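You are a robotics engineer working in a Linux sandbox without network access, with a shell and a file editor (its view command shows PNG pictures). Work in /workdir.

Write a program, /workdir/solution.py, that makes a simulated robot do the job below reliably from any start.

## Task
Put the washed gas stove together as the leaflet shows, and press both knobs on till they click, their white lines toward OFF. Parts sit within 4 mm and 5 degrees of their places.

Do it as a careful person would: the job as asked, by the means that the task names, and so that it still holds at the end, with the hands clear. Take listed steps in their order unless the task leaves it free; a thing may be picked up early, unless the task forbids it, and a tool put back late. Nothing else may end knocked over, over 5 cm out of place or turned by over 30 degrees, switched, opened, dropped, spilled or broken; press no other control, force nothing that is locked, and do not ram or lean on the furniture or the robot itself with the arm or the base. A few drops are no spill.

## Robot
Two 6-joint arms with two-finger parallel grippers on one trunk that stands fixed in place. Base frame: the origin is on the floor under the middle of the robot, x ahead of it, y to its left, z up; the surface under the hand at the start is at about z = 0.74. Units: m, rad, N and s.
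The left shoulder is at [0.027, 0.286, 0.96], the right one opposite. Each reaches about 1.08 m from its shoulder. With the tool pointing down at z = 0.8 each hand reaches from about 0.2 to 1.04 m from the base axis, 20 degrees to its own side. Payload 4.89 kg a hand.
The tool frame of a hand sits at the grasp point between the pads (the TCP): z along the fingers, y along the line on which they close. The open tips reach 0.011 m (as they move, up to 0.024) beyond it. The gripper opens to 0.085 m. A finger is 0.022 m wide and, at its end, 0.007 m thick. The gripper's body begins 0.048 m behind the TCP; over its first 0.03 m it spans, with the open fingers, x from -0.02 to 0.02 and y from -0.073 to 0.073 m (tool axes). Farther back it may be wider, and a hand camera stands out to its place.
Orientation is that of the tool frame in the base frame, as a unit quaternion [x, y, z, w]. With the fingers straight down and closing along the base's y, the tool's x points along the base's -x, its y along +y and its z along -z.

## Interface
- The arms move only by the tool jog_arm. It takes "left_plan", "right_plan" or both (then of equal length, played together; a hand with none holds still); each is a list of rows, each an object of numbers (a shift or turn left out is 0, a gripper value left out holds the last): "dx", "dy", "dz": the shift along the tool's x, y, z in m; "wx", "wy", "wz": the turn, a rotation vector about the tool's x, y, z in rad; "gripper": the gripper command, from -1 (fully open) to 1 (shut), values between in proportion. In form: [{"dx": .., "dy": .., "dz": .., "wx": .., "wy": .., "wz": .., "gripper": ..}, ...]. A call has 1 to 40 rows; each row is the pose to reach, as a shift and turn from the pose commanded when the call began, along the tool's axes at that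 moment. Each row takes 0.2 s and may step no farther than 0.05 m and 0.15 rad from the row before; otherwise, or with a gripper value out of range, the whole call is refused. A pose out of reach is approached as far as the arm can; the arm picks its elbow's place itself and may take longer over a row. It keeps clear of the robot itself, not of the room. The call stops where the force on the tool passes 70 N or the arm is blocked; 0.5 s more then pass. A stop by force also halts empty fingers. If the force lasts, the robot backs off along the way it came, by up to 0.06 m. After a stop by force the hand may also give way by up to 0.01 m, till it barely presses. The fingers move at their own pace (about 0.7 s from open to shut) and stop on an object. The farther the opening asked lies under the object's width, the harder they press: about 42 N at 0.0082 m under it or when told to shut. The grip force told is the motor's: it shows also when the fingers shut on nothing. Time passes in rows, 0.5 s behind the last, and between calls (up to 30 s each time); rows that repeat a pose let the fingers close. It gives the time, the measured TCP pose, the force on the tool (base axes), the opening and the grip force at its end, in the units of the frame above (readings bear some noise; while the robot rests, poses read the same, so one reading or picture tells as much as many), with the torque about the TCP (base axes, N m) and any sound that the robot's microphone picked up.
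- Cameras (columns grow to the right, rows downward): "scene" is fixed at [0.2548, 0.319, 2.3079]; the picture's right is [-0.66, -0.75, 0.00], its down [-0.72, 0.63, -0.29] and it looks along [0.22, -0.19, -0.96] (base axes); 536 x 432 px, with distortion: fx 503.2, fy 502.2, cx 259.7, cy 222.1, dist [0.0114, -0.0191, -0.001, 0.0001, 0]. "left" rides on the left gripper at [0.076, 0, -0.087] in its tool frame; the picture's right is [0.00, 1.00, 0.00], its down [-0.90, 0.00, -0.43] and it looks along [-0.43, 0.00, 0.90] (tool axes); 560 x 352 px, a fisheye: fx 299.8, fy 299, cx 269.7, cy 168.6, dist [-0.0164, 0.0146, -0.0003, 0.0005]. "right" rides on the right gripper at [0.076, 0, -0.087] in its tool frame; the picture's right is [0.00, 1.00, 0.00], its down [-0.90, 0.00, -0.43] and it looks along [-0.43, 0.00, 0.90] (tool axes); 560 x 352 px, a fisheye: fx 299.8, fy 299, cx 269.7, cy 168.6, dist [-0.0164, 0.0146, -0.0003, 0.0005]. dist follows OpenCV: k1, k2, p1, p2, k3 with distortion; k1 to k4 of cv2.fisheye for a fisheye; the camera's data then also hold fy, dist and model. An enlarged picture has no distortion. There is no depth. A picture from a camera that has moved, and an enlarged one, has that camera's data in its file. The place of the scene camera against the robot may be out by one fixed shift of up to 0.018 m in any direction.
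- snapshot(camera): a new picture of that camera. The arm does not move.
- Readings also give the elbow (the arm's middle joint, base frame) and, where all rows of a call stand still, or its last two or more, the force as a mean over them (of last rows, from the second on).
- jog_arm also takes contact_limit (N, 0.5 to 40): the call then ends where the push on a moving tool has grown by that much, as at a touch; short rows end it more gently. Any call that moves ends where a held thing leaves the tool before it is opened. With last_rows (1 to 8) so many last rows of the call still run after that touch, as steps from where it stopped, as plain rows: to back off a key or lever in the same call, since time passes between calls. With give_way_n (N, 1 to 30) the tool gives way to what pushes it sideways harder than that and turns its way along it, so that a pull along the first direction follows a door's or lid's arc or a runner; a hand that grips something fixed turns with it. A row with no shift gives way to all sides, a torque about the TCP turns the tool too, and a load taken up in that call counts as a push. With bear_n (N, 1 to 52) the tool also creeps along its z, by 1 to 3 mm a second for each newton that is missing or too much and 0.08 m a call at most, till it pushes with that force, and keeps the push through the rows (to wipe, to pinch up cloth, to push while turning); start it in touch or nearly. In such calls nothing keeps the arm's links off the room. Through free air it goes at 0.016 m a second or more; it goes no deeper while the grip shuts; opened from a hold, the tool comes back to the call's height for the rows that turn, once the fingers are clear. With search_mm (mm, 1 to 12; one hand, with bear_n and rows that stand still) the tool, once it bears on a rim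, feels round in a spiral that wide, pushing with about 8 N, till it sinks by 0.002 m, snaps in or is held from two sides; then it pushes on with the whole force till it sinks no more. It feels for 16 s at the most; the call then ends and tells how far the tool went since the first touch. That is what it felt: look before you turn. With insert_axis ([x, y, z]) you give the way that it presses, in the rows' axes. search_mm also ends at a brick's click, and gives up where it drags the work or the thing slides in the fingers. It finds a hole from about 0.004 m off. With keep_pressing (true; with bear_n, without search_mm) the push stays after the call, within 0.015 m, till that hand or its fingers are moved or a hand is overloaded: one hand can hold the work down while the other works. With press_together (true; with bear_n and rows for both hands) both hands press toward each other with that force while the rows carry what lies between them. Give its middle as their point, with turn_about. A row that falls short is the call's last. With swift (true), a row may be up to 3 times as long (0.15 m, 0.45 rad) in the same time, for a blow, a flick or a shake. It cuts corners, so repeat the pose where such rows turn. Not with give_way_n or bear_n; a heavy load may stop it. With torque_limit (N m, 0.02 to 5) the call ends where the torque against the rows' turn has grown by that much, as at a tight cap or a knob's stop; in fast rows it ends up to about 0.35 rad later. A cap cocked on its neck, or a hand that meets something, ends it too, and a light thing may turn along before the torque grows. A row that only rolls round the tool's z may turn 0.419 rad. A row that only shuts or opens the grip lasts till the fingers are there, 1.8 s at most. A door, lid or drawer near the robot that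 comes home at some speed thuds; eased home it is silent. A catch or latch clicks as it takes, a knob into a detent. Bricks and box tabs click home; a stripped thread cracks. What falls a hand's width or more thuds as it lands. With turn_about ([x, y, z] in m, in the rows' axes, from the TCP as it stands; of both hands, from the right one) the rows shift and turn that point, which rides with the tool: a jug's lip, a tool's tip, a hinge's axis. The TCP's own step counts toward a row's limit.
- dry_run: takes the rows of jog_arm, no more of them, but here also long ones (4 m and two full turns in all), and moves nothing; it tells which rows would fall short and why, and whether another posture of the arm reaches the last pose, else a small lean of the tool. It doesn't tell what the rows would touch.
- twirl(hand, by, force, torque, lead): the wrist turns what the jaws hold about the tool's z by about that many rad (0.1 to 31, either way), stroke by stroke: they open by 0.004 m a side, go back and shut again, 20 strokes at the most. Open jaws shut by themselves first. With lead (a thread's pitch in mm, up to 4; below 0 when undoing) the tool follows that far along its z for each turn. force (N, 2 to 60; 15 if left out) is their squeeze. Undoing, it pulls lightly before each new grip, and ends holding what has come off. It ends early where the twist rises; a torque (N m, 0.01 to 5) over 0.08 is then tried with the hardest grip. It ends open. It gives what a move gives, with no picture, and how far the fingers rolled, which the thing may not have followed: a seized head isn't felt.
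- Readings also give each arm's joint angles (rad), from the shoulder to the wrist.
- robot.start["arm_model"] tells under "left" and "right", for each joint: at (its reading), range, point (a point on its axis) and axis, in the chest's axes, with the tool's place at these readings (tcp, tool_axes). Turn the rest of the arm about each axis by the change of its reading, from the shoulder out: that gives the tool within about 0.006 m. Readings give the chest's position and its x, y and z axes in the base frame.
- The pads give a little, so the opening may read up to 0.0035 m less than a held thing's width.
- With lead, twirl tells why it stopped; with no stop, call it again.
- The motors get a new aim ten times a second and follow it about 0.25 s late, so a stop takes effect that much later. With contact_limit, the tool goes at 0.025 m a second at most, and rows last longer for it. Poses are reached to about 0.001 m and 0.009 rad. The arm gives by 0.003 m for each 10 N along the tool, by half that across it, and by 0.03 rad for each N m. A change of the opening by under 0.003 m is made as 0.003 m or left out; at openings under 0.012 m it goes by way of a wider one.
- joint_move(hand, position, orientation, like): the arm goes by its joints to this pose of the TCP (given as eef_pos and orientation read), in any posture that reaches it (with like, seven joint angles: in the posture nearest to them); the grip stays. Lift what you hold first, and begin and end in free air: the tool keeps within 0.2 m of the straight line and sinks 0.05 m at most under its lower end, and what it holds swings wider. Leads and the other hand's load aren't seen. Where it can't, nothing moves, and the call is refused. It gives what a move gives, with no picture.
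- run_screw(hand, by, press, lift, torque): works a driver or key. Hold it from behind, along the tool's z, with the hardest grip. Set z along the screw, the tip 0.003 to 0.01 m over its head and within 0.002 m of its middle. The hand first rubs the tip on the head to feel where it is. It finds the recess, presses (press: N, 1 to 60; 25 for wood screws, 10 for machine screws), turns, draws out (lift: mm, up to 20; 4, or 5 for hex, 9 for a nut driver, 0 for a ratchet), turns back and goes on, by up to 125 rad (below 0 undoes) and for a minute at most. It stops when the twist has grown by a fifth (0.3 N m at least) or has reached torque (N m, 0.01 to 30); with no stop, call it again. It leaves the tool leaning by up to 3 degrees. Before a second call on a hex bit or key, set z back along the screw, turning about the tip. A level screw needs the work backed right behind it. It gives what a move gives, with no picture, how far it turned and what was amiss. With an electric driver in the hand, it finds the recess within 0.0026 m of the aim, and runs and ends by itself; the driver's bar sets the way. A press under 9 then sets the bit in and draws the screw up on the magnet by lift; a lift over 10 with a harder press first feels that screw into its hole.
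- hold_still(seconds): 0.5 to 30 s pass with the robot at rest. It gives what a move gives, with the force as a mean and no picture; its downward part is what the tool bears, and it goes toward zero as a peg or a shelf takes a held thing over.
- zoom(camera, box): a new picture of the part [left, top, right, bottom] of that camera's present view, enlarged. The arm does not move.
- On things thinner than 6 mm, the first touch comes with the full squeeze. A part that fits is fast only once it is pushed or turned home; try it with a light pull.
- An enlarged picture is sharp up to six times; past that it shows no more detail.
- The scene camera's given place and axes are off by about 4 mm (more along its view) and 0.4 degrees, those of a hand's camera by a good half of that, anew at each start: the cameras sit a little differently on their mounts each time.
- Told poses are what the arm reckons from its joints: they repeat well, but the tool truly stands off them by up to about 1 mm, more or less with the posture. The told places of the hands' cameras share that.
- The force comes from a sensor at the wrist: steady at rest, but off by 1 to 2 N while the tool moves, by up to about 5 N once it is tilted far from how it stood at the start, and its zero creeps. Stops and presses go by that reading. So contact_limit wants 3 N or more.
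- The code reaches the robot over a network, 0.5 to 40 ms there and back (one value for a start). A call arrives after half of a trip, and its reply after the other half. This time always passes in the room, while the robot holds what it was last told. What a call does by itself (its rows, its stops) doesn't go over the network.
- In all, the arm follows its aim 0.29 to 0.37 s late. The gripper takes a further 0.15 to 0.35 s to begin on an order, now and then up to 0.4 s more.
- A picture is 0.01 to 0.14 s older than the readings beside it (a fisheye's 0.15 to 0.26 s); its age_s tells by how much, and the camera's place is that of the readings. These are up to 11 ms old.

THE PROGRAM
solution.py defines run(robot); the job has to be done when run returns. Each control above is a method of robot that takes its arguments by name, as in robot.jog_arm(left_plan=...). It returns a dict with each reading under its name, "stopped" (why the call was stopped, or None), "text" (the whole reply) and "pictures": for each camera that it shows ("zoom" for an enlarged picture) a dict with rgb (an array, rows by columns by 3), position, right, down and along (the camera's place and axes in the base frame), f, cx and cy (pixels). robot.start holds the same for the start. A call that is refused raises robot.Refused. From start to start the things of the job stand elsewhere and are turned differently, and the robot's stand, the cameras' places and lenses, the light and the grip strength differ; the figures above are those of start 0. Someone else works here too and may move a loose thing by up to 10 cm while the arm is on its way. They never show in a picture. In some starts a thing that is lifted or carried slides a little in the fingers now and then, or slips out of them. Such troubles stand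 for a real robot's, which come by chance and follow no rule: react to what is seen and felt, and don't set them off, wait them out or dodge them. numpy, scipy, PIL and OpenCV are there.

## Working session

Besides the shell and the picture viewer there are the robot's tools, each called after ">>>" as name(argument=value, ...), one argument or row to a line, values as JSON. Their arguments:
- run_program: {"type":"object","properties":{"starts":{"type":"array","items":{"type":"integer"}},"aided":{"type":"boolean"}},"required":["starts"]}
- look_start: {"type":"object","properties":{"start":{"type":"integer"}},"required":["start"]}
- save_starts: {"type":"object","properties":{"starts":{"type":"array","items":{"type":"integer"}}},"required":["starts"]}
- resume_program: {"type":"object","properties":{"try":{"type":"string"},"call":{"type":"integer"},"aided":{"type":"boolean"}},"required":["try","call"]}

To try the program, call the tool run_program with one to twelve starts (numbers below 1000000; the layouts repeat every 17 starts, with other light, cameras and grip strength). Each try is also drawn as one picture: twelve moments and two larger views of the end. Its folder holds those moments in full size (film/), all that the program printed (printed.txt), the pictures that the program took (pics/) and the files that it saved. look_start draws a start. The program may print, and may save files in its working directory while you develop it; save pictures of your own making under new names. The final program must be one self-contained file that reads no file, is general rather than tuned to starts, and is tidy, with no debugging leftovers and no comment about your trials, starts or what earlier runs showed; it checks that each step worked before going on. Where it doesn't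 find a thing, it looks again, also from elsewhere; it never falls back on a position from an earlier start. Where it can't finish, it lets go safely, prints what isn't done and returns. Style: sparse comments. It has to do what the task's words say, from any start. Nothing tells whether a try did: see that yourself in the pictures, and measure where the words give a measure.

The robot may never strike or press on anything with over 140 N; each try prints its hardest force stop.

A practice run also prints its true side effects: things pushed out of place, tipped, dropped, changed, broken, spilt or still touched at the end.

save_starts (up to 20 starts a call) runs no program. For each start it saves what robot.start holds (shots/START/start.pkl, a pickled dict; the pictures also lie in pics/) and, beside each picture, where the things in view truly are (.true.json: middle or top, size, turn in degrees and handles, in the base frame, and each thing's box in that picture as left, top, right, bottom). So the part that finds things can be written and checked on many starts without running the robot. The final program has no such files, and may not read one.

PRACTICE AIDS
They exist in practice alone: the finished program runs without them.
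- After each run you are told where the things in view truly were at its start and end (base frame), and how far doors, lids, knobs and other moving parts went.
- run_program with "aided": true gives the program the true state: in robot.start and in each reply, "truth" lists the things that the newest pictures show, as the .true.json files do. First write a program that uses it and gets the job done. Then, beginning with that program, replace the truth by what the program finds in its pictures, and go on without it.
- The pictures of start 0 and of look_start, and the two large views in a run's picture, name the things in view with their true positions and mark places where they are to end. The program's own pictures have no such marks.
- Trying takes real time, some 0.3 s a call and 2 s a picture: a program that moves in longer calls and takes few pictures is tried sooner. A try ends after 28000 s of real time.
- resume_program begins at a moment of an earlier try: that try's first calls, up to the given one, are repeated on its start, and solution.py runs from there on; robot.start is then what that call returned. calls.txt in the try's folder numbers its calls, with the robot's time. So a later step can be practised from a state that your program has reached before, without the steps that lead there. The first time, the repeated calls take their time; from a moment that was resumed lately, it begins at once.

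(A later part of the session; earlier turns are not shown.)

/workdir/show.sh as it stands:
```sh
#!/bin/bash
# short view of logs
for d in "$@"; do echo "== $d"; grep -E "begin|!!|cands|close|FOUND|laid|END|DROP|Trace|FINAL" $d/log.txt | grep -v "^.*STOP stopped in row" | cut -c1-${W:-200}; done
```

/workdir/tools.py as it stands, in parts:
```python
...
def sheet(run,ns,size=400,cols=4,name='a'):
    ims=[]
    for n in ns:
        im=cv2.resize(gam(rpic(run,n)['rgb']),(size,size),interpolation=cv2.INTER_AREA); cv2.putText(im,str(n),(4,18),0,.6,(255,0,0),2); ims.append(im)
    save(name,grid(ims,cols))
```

```bash
cd /workdir && W=170 ./show.sh runs/015_* | grep -v -E "cands 0|begin" | sed -E 's/ lastfit.*//' | awk '!/cands/ || /cands [1-9]/' | head -110
```

```text
== runs/015_start3
[34 p19 46s] DROP none large drip pan
[34 p19 46s] DROP none small drip pan
[43 p19 103s] DROP large pan support tilt 138 z 90
[49 p21 114s]   cands 3 ['lsupport 0.82 (922.9 513.6 771.4) t180', 'lsupport 0.81 (922.9 513.5 771.4) t180'] cpu 68
[53 p23 150s]   close (922.8 513.6 772.7) lsupport 0.86 t180;
[53 p23 150s] FOUND large pan support (922.8 513.6 772.7) tilt 180 err(0.8 0.6 1.7) tilt 179.8/180 dyaw -31.2
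[58 p23 166s] !! pick_up Setback touched something on the way to the large pan support
[64 p25 179s]   cands 2 ['lsupport 0.82 (929.8 487.3 772.4) t180', 'lsupport 0.82 (929.8 487.3 772.4) t180'] cpu 109
[68 p27 214s]   close (929.8 487.7 772.8) lsupport 0.85 t180;
[68 p27 214s] FOUND large pan support (929.8 487.7 772.8) tilt 180 err(0.8 0.7 0.8) tilt 179.8/180 dyaw -22.9
[74 p27 230s] !! pick_up Setback touched something on the way to the large pan support
[80 p29 242s]   cands 3 ['lsupport 0.82 (932.2 477.9 772.3) t180', 'lsupport 0.82 (932.2 477.9 772.3) t180'] cpu 151
[84 p31 277s]   close (932.2 477.9 772.8) lsupport 0.82 t180;
[84 p31 277s] FOUND large pan support (932.2 477.9 772.8) tilt 180 err(0.2 -0.1 1.8) tilt 179.8/180 dyaw 16.6
[88 p31 292s] !! pick_up Setback touched something on the way to the large pan support
[94 p33 304s]   cands 1 ['lsupport 0.80 (935.9 463.9 772.6) t180'] cpu 190
[98 p35 339s]   close (935.7 463.9 773.0) lsupport 0.84 t180;
[98 p35 339s] FOUND large pan support (935.7 463.9 773.0) tilt 180 err(0.7 -0.1 2.0) tilt 179.8/180 dyaw 22.1
[103 p35 354s] !! pick_up Setback touched something on the way to the large pan support
[109 p37 366s]   cands 2 ['lsupport 0.82 (939.4 450.1 772.4) t180', 'lsupport 0.81 (939.4 450.1 772.4) t180'] cpu 228
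[113 p39 401s]   close (938.8 450.5 773.3) lsupport 0.76 t180;
[113 p39 401s] FOUND large pan support (938.8 450.5 773.3) tilt 180 err(2.8 -12.5 2.3) tilt 179.8/180 dyaw -6.8
[120 p39 418s] !! pick_up Setback touched something on the way to the large pan support
[120 p39 418s] FINAL large pan support 4 TRUE [0.941, 0.443, 0.771] tilt 180
[130 p39 454s] DROP small pan support tilt 130 z 83
[136 p41 465s]   cands 2 ['ssupport 0.80 (875.5 -351.2 772.8) t180', 'ssupport 0.80 (875.5 -351.2 772.8) t180'] cpu 268
[140 p43 500s]   close (875.3 -351.0 772.4) ssupport 0.86 t180;
[140 p43 500s] FOUND small pan support (875.3 -351.0 772.4) tilt 180 err(0.3 -1.0 1.4) tilt 179.7/180 dyaw -24.7
[153 p43 535s]   laid (680.3 -386.7 842.9) lean 73
[209 p69 926s]   cands 1 ['ssupport 0.37 (939.8 433.6 781.2) t170'] cpu 635
[213 p71 961s]   close (935.6 438.1 791.5) ssupport 0.24 t171;
[237 p83 1112s] !! LOST
[237 p83 1112s] FINAL small pan support 1 TRUE [0.594, -0.42, 0.795] tilt 105
[245 p83 1154s] DROP large flame ring tilt 140 z 87
[251 p85 1167s]   cands 9 ['lring 0.84 (681.1 671.6 749.0) t0', 'lring 0.79 (680.5 671.4 749.0) t0'] cpu 809
[255 p87 1202s]   close (680.0 672.1 749.0) lring 0.84 t0; lring 0.29 t170; lring 0.24 t139;
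[255 p87 1202s] FOUND large flame ring (680.0 672.1 749.0) tilt 0 err(-0.0 0.1 0.0) tilt 0.0/0
[255 p87 1202s] FINAL large flame ring 0 TRUE [0.68, 0.672, 0.749] tilt 0
[264 p87 1234s] DROP small burner cap tilt 130 z 66
[270 p89 1247s]   cands 15 ['scap 0.82 (718.9 -252.0 748.0) t0', 'scap 0.74 (719.6 -252.1 744.9) t1'] cpu 874
[274 p91 1283s]   close (719.3 -251.2 744.5) scap 0.60 t1; scap 0.56 t179; scap 0.49 t15;
[274 p91 1283s] FOUND small burner cap (719.3 -251.2 744.5) tilt 1 err(0.3 -0.2 -3.5) tilt 0.9/180
[283 p91 1311s]   laid (679.2 -386.1 846.9) lean 0
[289 p93 1320s]   cands 16 ['scap 0.91 (677.5 -388.4 748.0) t0', 'scap 0.86 (679.0 -387.4 748.0) t0'] cpu 941
[293 p95 1356s]   close (679.3 -386.8 744.6) scap 0.75 t1; scap 0.74 t180;
[293 p95 1356s] FOUND small burner cap (679.3 -386.8 744.6) tilt 1 err(0.3 0.2 -3.4) tilt 1.3/180
[302 p95 1378s]   laid (679.3 -387.3 848.2) lean 0
[308 p97 1387s]   cands 15 ['scap 0.91 (677.3 -388.6 748.0) t0', 'scap 0.89 (678.9 -387.7 748.0) t0'] cpu 1007
[312 p99 1423s]   close (679.3 -387.0 744.4) scap 0.74 t2; scap 0.73 t180; scap 0.58 t17;
[312 p99 1423s] FOUND small burner cap (679.3 -387.0 744.4) tilt 2 err(0.3 -0.0 -3.6) tilt 1.5/180
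[316 p99 1434s] !! pick_up Setback touched something on the way to the small burner cap
[322 p101 1443s]   cands 13 ['scap 0.90 (677.4 -388.7 748.0) t0', 'scap 0.86 (679.0 -387.7 748.0) t0'] cpu 1074
[326 p103 1479s]   close (679.0 -387.1 748.0) scap 0.69 t0; scap 0.64 t180; scap 0.53 t15;
[326 p103 1479s] FOUND small burner cap (679.0 -387.1 748.0) tilt 0 err(-0.0 -0.1 0.0) tilt 0.0/180
[326 p103 1479s] FINAL small burner cap 3 TRUE [0.679, -0.387, 0.748] tilt 180
[326 p103 1479s] END cpu 1076
== runs/015_start8
[34 p19 47s] DROP none large drip pan
[34 p19 47s] DROP none small drip pan
[40 p19 97s] !! go Setback the large pan support slipped out of the fingers
[40 p19 97s] DROP fail large pan support the large pan support slipped out of the fingers
[41 p19 99s] !! recover Setback the left arm fell short
[47 p21 110s]   cands 4 ['lsupport 0.84 (894.5 398.0 771.3) t0', 'lsupport 0.81 (894.5 397.8 771.3) t0'] cpu 64
[51 p23 143s]   close (894.6 398.0 771.3) lsupport 0.85 t0;
[51 p23 143s] FOUND large pan support (894.6 398.0 771.3) tilt 0 err(0.6 -0.0 0.3) tilt 0.0/0 dyaw 0.4
[51 p23 143s] FINAL large pan support 1 TRUE [0.894, 0.398, 0.771] tilt 0
[60 p23 173s] DROP small pan support tilt 100 z 83
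[66 p25 185s]   cands 1 ['ssupport 0.79 (721.1 -318.2 806.9) t90'] cpu 96
[70 p27 219s]   close (721.5 -318.2 806.4) ssupport 0.76 t90;
[70 p27 219s] FOUND small pan support (721.5 -318.2 806.4) tilt 90 err(0.5 0.8 0.4) tilt 90.2/90 dyaw -44.5
[82 p27 251s]   laid (685.0 -368.1 867.0) lean 8
[88 p29 260s]   cands 4 ['ssupport 0.78 (755.9 -368.2 771.3) t0', 'ssupport 0.78 (755.9 -368.2 771.3) t0'] cpu 128
[92 p31 294s]   close (755.8 -368.4 771.3) ssupport 0.80 t0;
[92 p31 294s] FOUND small pan support (755.8 -368.4 771.3) tilt 0 err(0.8 0.6 0.3) tilt 0.0/0 dyaw 0.0
[92 p31 294s] FINAL small pan support 1 TRUE [0.755, -0.369, 0.771] tilt 0
[100 p31 323s] DROP large flame ring tilt 100 z 43
[105 p33 333s]   cands 6 ['lring 0.80 (627.7 520.5 749.6) t180', 'lring 0.79 (627.8 520.5 749.4) t180'] cpu 165
[109 p35 368s]   close (627.7 520.7 749.3) lring 0.88 t180; lring 0.38 t0;
[109 p35 368s] FOUND large flame ring (627.7 520.7 749.3) tilt 180 err(0.7 0.7 0.3) tilt 179.8/180
[119 p35 398s]   laid (715.5 494.8 834.2) lean 76
[125 p37 410s]   cands 8 ['lring 0.76 (691.8 461.7 749.0) t0', 'lring 0.76 (691.8 461.7 749.0) t0'] cpu 199
[129 p39 444s]   close (691.5 461.5 749.0) lring 0.82 t0; lring 0.27 t172;
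[129 p39 444s] FOUND large flame ring (691.5 461.5 749.0) tilt 0 err(0.5 0.5 0.0) tilt 0.0/0
[129 p39 444s] FINAL large flame ring 1 TRUE [0.691, 0.461, 0.749] tilt 0
[137 p39 472s] DROP small burner cap tilt 100 z 31
[143 p41 483s]   cands 11 ['scap 0.96 (588.9 -485.0 748.0) t0', 'scap 0.90 (591.0 -484.4 744.7) t2'] cpu 225
[147 p43 513s]   close (590.1 -485.2 744.8) scap 0.85 t1; scap 0.75 t179; scap 0.61 t19;
[147 p43 513s] FOUND small burner cap (590.1 -485.2 744.8) tilt 1 err(0.1 0.8 -3.2) tilt 1.3/180
[159 p43 540s]   laid (656.9 -479.0 847.6) lean 0
[165 p45 548s]   cands 7 ['scap 0.90 (657.6 -478.6 748.0) t0', 'scap 0.82 (658.3 -478.5 743.5) t1'] cpu 256
[169 p47 584s]   close (657.3 -479.3 744.6) scap 0.88 t2; scap 0.79 t179;
[169 p47 584s] FOUND small burner cap (657.3 -479.3 744.6) tilt 2 err(0.3 0.7 -3.4) tilt 1.5/180
[178 p47 605s]   laid (657.3 -479.0 847.5) lean 0
[184 p49 614s]   cands 10 ['scap 0.94 (656.2 -478.4 748.0) t0', 'scap 0.89 (657.8 -477.6 744.9) t2'] cpu 290
[188 p51 650s]   close (657.5 -478.6 744.0) scap 0.80 t2; scap 0.71 t179;
[188 p51 650s] FOUND small burner cap (657.5 -478.6 744.0) tilt 2 err(0.5 0.4 -4.0) tilt 1.9/180
[197 p51 673s]   laid (656.7 -479.0 848.2) lean 0
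[203 p53 682s]   cands 8 ['scap 0.93 (657.1 -479.0 748.0) t0', 'scap 0.87 (657.8 -478.8 744.5) t1'] cpu 324
[207 p55 718s]   close (657.0 -479.6 744.3) scap 0.80 t2; scap 0.72 t179;
[207 p55 718s] FOUND small burner cap (657.0 -479.6 744.3) tilt 2 err(-0.0 0.4 -3.7) tilt 2.1/180
[219 p55 744s]   laid (656.4 -479.4 847.4) lean 0
[225 p57 752s]   cands 11 ['scap 0.94 (657.0 -478.4 748.0) t0', 'scap 0.89 (657.6 -478.4 744.4) t2'] cpu 356
[229 p59 788s]   close (656.8 -479.3 744.2) scap 0.86 t2; scap 0.77 t179;
[229 p59 788s] FOUND small burner cap (656.8 -479.3 744.2) tilt 2 err(-0.2 0.7 -3.8) tilt 1.9/180
[241 p59 814s]   laid (657.1 -478.5 847.6) lean 0
[241 p59 814s] FINAL small burner cap 4 TRUE [0.657, -0.479, 0.748] tilt 180
[241 p59 814s] END cpu 358
```

```bash
cd /workdir && grep -E "^\[(5[3-8]|7[0-4]|8[5-8]|14[1-9]|15[0-3]) " runs/015_start3/log.txt | grep -E "feel|PICK" | cut -c1-200; grep -E "^\[4[01] " runs/015_start8/log.txt | cut -c1-220; python3 -c "
from tools import *
sheet('015_start3',[22,23,26,27,44,45,90,91])
"
```

```text
[58 p23 166s]   feel True (-5.4 20.2 11.7) [ 2.2 -0.2 -0.4]
[74 p27 230s]   feel True (-8.2 35.8 21.1) [ 2.2 -0.4 -0.6]
[88 p31 292s]   feel True (-8.2 32.0 18.9) [ 2.1 -0.4 -0.8]
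[148 p43 518s] PICK small pan support right cost 15.2/4.0 roll (-26.8 1.2) w 4.8 fit 0.86 err(-2.7 -2.0 0.4) tilt 179.7/180 dyaw -24.7 off (0.0 0.9 -0.2)
[151 p43 531s]   feel True (0.5 -0.4 3.6) [-2.1  0.4  1.1]
[40 p19 97s] !! go Setback the large pan support slipped out of the fingers lastfit 0.76
[40 p19 97s] DROP fail large pan support the large pan support slipped out of the fingers
[41 p19 99s] !! recover Setback the left arm fell short lastfit 0.76
```

View /workdir/v/a.png

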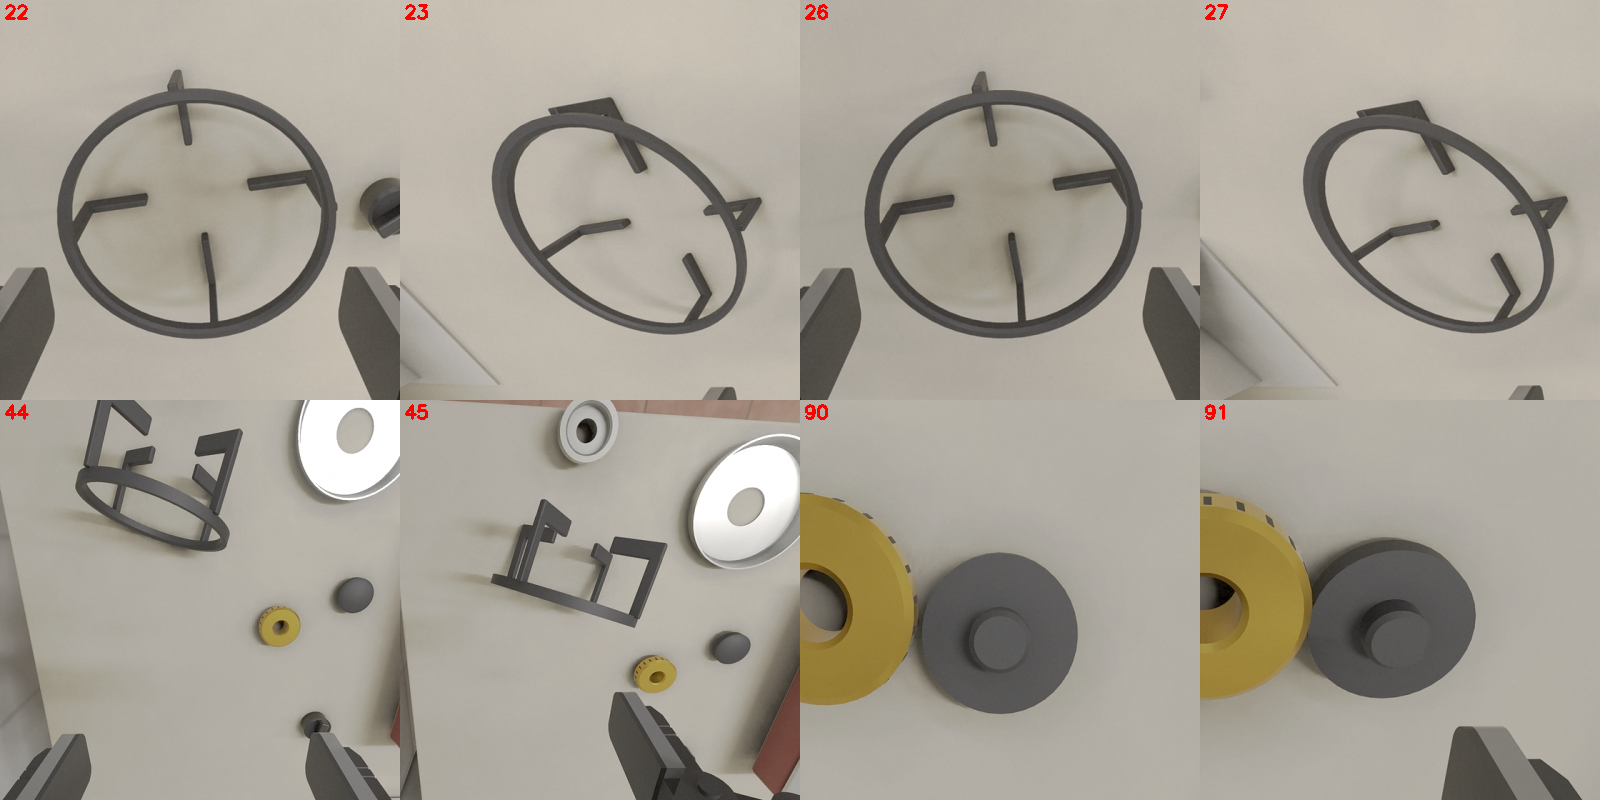

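```bash
cd /workdir; wc -l src/*.py; cat src/a_geom.py src/b_shapes.py
```

```text
  282 src/a_geom.py
   56 src/b_shapes.py
  256 src/c_vision.py
  247 src/d_arm.py
   97 src/e_parts.py
  246 src/f_scene.py
  218 src/g_plan.py
  355 src/h_job.py
 1757 total
"""Assembles the two-burner gas stove in the leaflet's order and presses its knobs on."""
import contextlib
import itertools

import cv2
import numpy as np
from scipy.ndimage import maximum_filter
from scipy.spatial import cKDTree
from scipy.spatial.transform import Rotation

MM = 0.001
DEG = np.pi / 180
TABLE = 0.74
UP = np.array([0.0, 0.0, 1.0])


# ---------------------------------------------------------------- poses

def rot(vector):
    return cv2.Rodrigues(np.array(vector, float))[0]


def rotvec(matrix):
    return Rotation.from_matrix(matrix).as_rotvec()


def pose(position=(0, 0, 0), turn=None):
    out = np.eye(4)
    out[:3, 3] = position
    if turn is not None:
        out[:3, :3] = turn
    return out


def upright(x, y, z, yaw=0.0):
    return pose((x, y, z), rot(UP * yaw))


def inverse(frame):
    return pose(-frame[:3, :3].T @ frame[:3, 3], frame[:3, :3].T)


def apply(frame, points):
    return points @ frame[:3, :3].T + frame[:3, 3]


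def shifted(frame, shift):
    return pose(frame[:3, 3] + shift, frame[:3, :3])


def raised(frame, height):
    return shifted(frame, UP * height)


def backed(tool, length):
    return shifted(tool, -tool[:3, 2] * length)


def turned(frame, vector, about):
    turn = rot(vector)
    return pose(about + turn @ (frame[:3, 3] - about), turn @ frame[:3, :3])


def spins(count):
    return np.array([upright(0, 0, 0, k * 2 * np.pi / count) for k in range(count)])


def between(a, b, share):
    turn = rot(rotvec(b[:3, :3] @ a[:3, :3].T) * share)
    return pose(a[:3, 3] + (b[:3, 3] - a[:3, 3]) * share, turn @ a[:3, :3])


def unit(vectors):
    return vectors / (np.linalg.norm(vectors, axis=-1, keepdims=True) + 1e-12)


def wrap(angle, period=2 * np.pi):
    return (angle + period / 2) % period - period / 2


def yaw_of(frame):
    return np.arctan2(frame[1, 0] - frame[0, 1], frame[0, 0] + frame[1, 1])


def tilt_of(frame):
    return np.arccos(np.clip(frame[2, 2], -1, 1))


def gap(a, b):
    return np.linalg.norm(a[:3, 3] - b[:3, 3])


def angle_between(a, b):
    return np.arccos(np.clip((np.sum(a[:3, :3] * b[:3, :3]) - 1) / 2, -1, 1))


def flat_gap(a, b):
    return np.linalg.norm(a[:2, 3] - b[:2, 3])


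# ---------------------------------------------------------------- solids

class Shape:
    """A turned profile (r, z, anticlockwise) plus boxes (x, y, z ranges and a yaw), in mm."""

    CELL, PAD = 0.25 * MM, 30 * MM

    def __init__(self, profile=(), boxes=(), lines=(), shade="steel"):
        self.shade = shade
        self.profile = np.array(profile, float).reshape(-1, 2) * MM
        self.lines = np.array(lines, float).reshape(-1, 2, 3) * MM
        spans = np.array([box[:3] for box in boxes], float).reshape(-1, 3, 2) * MM
        self.box_middle = spans.mean(2)
        self.box_half = np.abs(spans[..., 1] - spans[..., 0]) / 2
        self.box_turn = np.array([rot(UP * DEG * sum(box[3:])) for box in boxes]).reshape(-1, 3, 3)
        if len(self.profile):
            self._tabulate()
        self.skin, self.skin_normal = self._skin()
        self.height = self.skin[:, 2].max()
        self.radius = np.hypot(self.skin[:, 0], self.skin[:, 1]).max()
        self.middle = UP * (self.height + self.skin[:, 2].min()) / 2
        self.reach = np.linalg.norm(self.skin - self.middle, axis=1).max()
        self.core = Shape(profile, shade=shade) if len(profile) and len(boxes) else self

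    def _tabulate(self):
        top = self.profile.max(0) + self.PAD
        self.origin = np.array([0, self.profile[:, 1].min() - self.PAD])
        grid = np.stack(np.meshgrid(np.arange(0, top[0], self.CELL),
                                    np.arange(self.origin[1], top[1], self.CELL), indexing="ij"), -1)
        nearest = np.full(grid.shape[:2], np.inf)
        inside = np.zeros(grid.shape[:2], bool)
        for a, b in zip(self.profile, np.roll(self.profile, -1, 0)):
            if a[0] or b[0]:
                along = np.clip((grid - a) @ (b - a) / ((b - a) @ (b - a)), 0, 1)
                away = np.linalg.norm(grid - a - along[..., None] * (b - a), axis=-1)
                nearest = np.minimum(nearest, away)
            if a[1] != b[1]:
                cross = a[0] + (grid[..., 1] - a[1]) * (b[0] - a[0]) / (b[1] - a[1])
                inside ^= ((a[1] > grid[..., 1]) != (b[1] > grid[..., 1])) & (grid[..., 0] < cross)
        self.table = np.where(inside, -nearest, nearest)
        side = np.roll(self.profile, -1, 0) - self.profile
        self.side_normal = unit(np.c_[side[:, 1], -side[:, 0]])

    def _skin(self):
        points, normals = [], []
        for k, (a, b) in enumerate(zip(self.profile, np.roll(self.profile, -1, 0))):
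            if a[0] or b[0]:
                count = int(np.linalg.norm(b - a) / (6 * MM)) + 2
                for r, z in np.linspace(a + (b - a) * 0.02, b + (a - b) * 0.02, count):
                    radial = circle(int(r / MM * 0.7) + 4)
                    points.append(radial * r + UP * z)
                    normals.append(radial * self.side_normal[k, 0] + UP * self.side_normal[k, 1])
        for middle, half, turn in zip(self.box_middle, self.box_half, self.box_turn):
            ticks = [np.linspace(-1, 1, min(int(h / (3 * MM)) + 3, 9)) for h in half]
            grid = np.stack(np.meshgrid(*ticks), -1).reshape(-1, 3)
            grid = grid[np.abs(grid).max(1) == 1]
            points.append((grid * half + middle) @ turn.T)
            normals.append(unit(np.trunc(grid)) @ turn.T)
        return np.vstack(points), np.vstack(normals)

    def distance(self, points):
        """Signed distance of points (in the shape's frame) from its surface."""
        out = np.full(len(points), np.inf)
        if len(self.profile):
            cell = (np.c_[np.hypot(points[:, 0], points[:, 1]), points[:, 2]] - self.origin) / self.CELL
            within = np.clip(cell, 0, np.array(self.table.shape) - 1)
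            index = np.rint(within).astype(int)
            out = self.table[index[:, 0], index[:, 1]] + np.abs(cell - within).max(1) * self.CELL
        for middle, half, turn in zip(self.box_middle, self.box_half, self.box_turn):
            x, y, z = (np.abs(points @ turn - middle) - half).T
            outer = np.sqrt(np.maximum(x, 0) ** 2 + np.maximum(y, 0) ** 2 + np.maximum(z, 0) ** 2)
            out = np.minimum(out, outer + np.minimum(np.maximum(np.maximum(x, y), z), 0))
        return out

    def edges(self, eye, spacing):
        """Rows of point, tangent, outward normal and weight for the edges that face the eye."""
        rows = []
        crease = 0.25 if self.shade == "black" else 0.7

        def add(points, tangents, one, other):
            sight = unit(eye - points)
            facing = np.c_[(sight * one).sum(1), (sight * other).sum(1)]
            weight = np.where(facing.min(1) > 0, crease, 1.0)
            creased = (facing.min(1) > 0.05) & ((one * other).sum(-1) < 0.72)
            shown = (facing.max(1) > 0.03) & ((facing.min(1) < 0) | creased)
            outward = np.broadcast_to(unit(one + other), points.shape)
            rows.append(np.c_[points, np.broadcast_to(tangents, points.shape), outward, weight][shown])

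        def run(a, b):
            count = max(int(np.linalg.norm(b - a) / spacing), 1)
            return a + np.outer((np.arange(count) + 0.5) / count, b - a), unit(b - a)

        for k, (r, z) in enumerate(self.profile):
            before, after = self.side_normal[k - 1], self.side_normal[k]
            if r and before @ after < 0.9:
                radial = circle(max(int(2 * np.pi * r / spacing), 10))
                add(radial * r + UP * z, np.cross(UP, radial),
                    radial * before[0] + UP * before[1], radial * after[0] + UP * after[1])
            r2, z2 = self.profile[(k + 1) % len(self.profile)]
            if after[0] > 0.5 and abs(z2 - z) > 3 * MM:
                grazing = (r - after[1] * (eye[2] - z) / after[0]) / (np.hypot(*eye[:2]) + 1e-9)
                for sign in (1, -1) if abs(grazing) < 1 else ():
                    angle = np.arctan2(eye[1], eye[0]) + sign * np.arccos(grazing)
                    radial = np.array([np.cos(angle), np.sin(angle), 0])
                    points, tangent = run(radial * r + UP * z, radial * r2 + UP * z2)
                    tail = np.r_[tangent, radial * after[0] + UP * after[1], 1.0]
                    rows.append(np.c_[points, np.tile(tail, (len(points), 1))])
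        for middle, half, turn in zip(self.box_middle, self.box_half, self.box_turn):
            for k, s, t in itertools.product(range(3), (1, -1), (1, -1)):
                along, one, other = turn.T[k], turn.T[k - 1] * s, turn.T[k - 2] * t
                centre = turn @ middle + one * half[k - 1] + other * half[k - 2]
                add(*run(centre - along * half[k], centre + along * half[k]), one, other)
        for a, b in self.lines:
            points, tangent = run(a, b)
            tail = np.r_[tangent, UP, 1.5]
            rows.append(np.c_[points, np.tile(tail, (len(points), 1))])
        return np.vstack(rows)


def circle(count):
    angle = np.arange(count) * 2 * np.pi / count
    return np.c_[np.cos(angle), np.sin(angle), np.zeros(count)]


def distance_to(bodies, points, exact=0.04):
    """Distance of points from the nearest of some (shape, pose) bodies; a lower bound beyond exact."""
    out = np.full(len(points), np.inf)
    for shape, frame in bodies:
        local = (points - frame[:3, 3]) @ frame[:3, :3]
        rough = np.linalg.norm(local - shape.middle, axis=1) - shape.reach
        near = rough < exact
        if near.any():
            rough[near] = shape.distance(local[near])
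        out = np.minimum(out, rough)
    return out


def in_sight(points, eye, bodies):
    way = unit(eye - points)
    length = np.linalg.norm(eye - points, axis=1) - 0.04
    bodies = [(shape, frame) for shape, frame in bodies if len(points) and (np.linalg.norm(
        np.cross(apply(frame, shape.middle) - eye, way), axis=1).min() < shape.reach)]
    gone = np.zeros(len(points))
    clear = np.ones(len(points), bool)
    active = np.arange(len(points))
    for _ in range(40):
        if not len(active):
            break
        room = distance_to(bodies, points[active] + way[active] * gone[active, None])
        clear[active[room < 0]] = False
        gone[active] += np.maximum(room, 0.7 * MM)
        active = active[clear[active] & (gone[active] < length[active])]
    return clear


def moved(bodies, frame):
    return [(shape, frame @ local) for shape, local in bodies]


def resting(shape, turn, level=TABLE):
    """The shape turned so, with its middle over the origin and its lowest point at level."""
    return pose(np.r_[-(turn @ shape.middle)[:2], level - (shape.skin @ turn[2]).min()], turn)


def skin_of(bodies):
    return np.vstack([apply(frame, shape.skin) for shape, frame in bodies])


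def clearance(bodies, obstacles, enough=0.03):
    """The least room between two sets of bodies, up to enough."""
    room, skin = enough, skin_of(bodies)
    low, high = skin.min(0) - enough, skin.max(0) + enough
    for shape, frame in obstacles:
        middle = apply(frame, shape.middle)
        if np.linalg.norm(middle - np.clip(middle, low, high)) < shape.reach:
            room = min(room, distance_to([(shape, frame)], skin).min())
            points = apply(frame, shape.skin)
            points = points[((points > low) & (points < high)).all(1)]
            if len(points):
                room = min(room, distance_to(bodies, points).min())
    return room


def outline(x0, x1, y0, y1, z):
    corners = [(x0, y0, z), (x1, y0, z), (x1, y1, z), (x0, y1, z)]
    return list(zip(corners, corners[1:] + corners[:1]))


def pan_shape(r, hole):
    return Shape([(hole, 0), (r - 4.5, 0), (r - 2.2, 2.5), (r, 16), (r - 1.6, 16), (r - 3.7, 3.8),
                  (r - 6, 2), (hole, 2)])


def base_shape(r, bore, stem):
    return Shape([(bore + 1.5, 0), (stem, 0), (stem, 14), (r, 14), (r, 26), (r - 4.5, 26),
                  (r - 6, 24.5), (r - 6, 18), (bore, 18), (bore, 1.5)])


def ring_shape(r, bore):
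    return Shape([(bore, 0), (r - 8, 0), (r - 6.5, 1.5), (r - 6.5, 7), (r, 7), (r, 16), (r - 2, 18),
                  (bore + 1.5, 18), (bore, 16.5)], shade="brass")


def cap_shape(r, plug):
    return Shape([(0, 0), (plug - 1.5, 0), (plug, 1.5), (plug, 7), (r, 7), (r, 13), (r - 3.5, 16), (0, 16)],
                 shade="black")


def support_shape(r, inner):
    arms = [box + (yaw,) for yaw in (45, 135, 225, 315) for box in (
        ((r - 4.7, r + 2.7), (-2.3, 2.3), (7, 62.6)), ((inner, r + 2.7), (-2.3, 2.3), (51.3, 62.6)))]
    return Shape([(r - 4, 0), (r, 0), (r, 8), (r - 6, 8), (r - 6, 2)], arms, shade="black")


def jet_shape(r):
    return Shape([(0, 0), (r + 8, 0), (r + 8, 2), (r + 6, 4), (r, 4), (r, 16.5), (r - 1.5, 18), (0, 18)])


KNOB = Shape([(4.5, 0), (18, 0), (18, 16), (16, 18), (0, 18), (0, 14), (3, 14), (3, 1.5)],
             [((-4.8, 4.8), (-16.7, 16.7), (17, 28))], outline(-1.6, 1.6, 2, 15.8, 29), "black")
SPINDLE = Shape([(0, 0), (17, 0), (17, 1), (16, 2), (3, 2), (3, 17), (2, 18), (0, 18)])

HOB = Shape(boxes=[((-232, 232), (-148.5, 123.5), (0, 68)), ((-5, 5), (123, 148.5), (28, 38))])


def leaflet_bodies():
    """The leaning board, with the lower edges of its drawings, and the room its stand takes."""
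    drawings = [(-189, 208, -100, 190), (-50, 208, 32, 190), (83, 208, 168, 190), (-186, 120, -103, 102),
                (-50, 120, 32, 102), (91, 118, 164, 102), (-61, 39, 39, 17)]
    lines = outline(81, 189, 13, 77, 0)
    for u0, v0, u1, v1 in drawings:
        lines += [((u0, v0, 0), (u1, v1, 0)), ((u1, v1, 0), (u1 + 18, v1 + 31, 0))]
    board = Shape(boxes=[((-210, 210), (0, 303), (-3, 0))], lines=lines)
    stand = Shape(boxes=[((-210, 210), (y, 97), (0, z)) for y, z in ((-35, 100), (10, 180), (53, 265))])
    return (board, pose((0, -0.094, 0), rot((61 * DEG, 0, 0)))), (stand, pose())


BOARD, STAND = leaflet_bodies()
```

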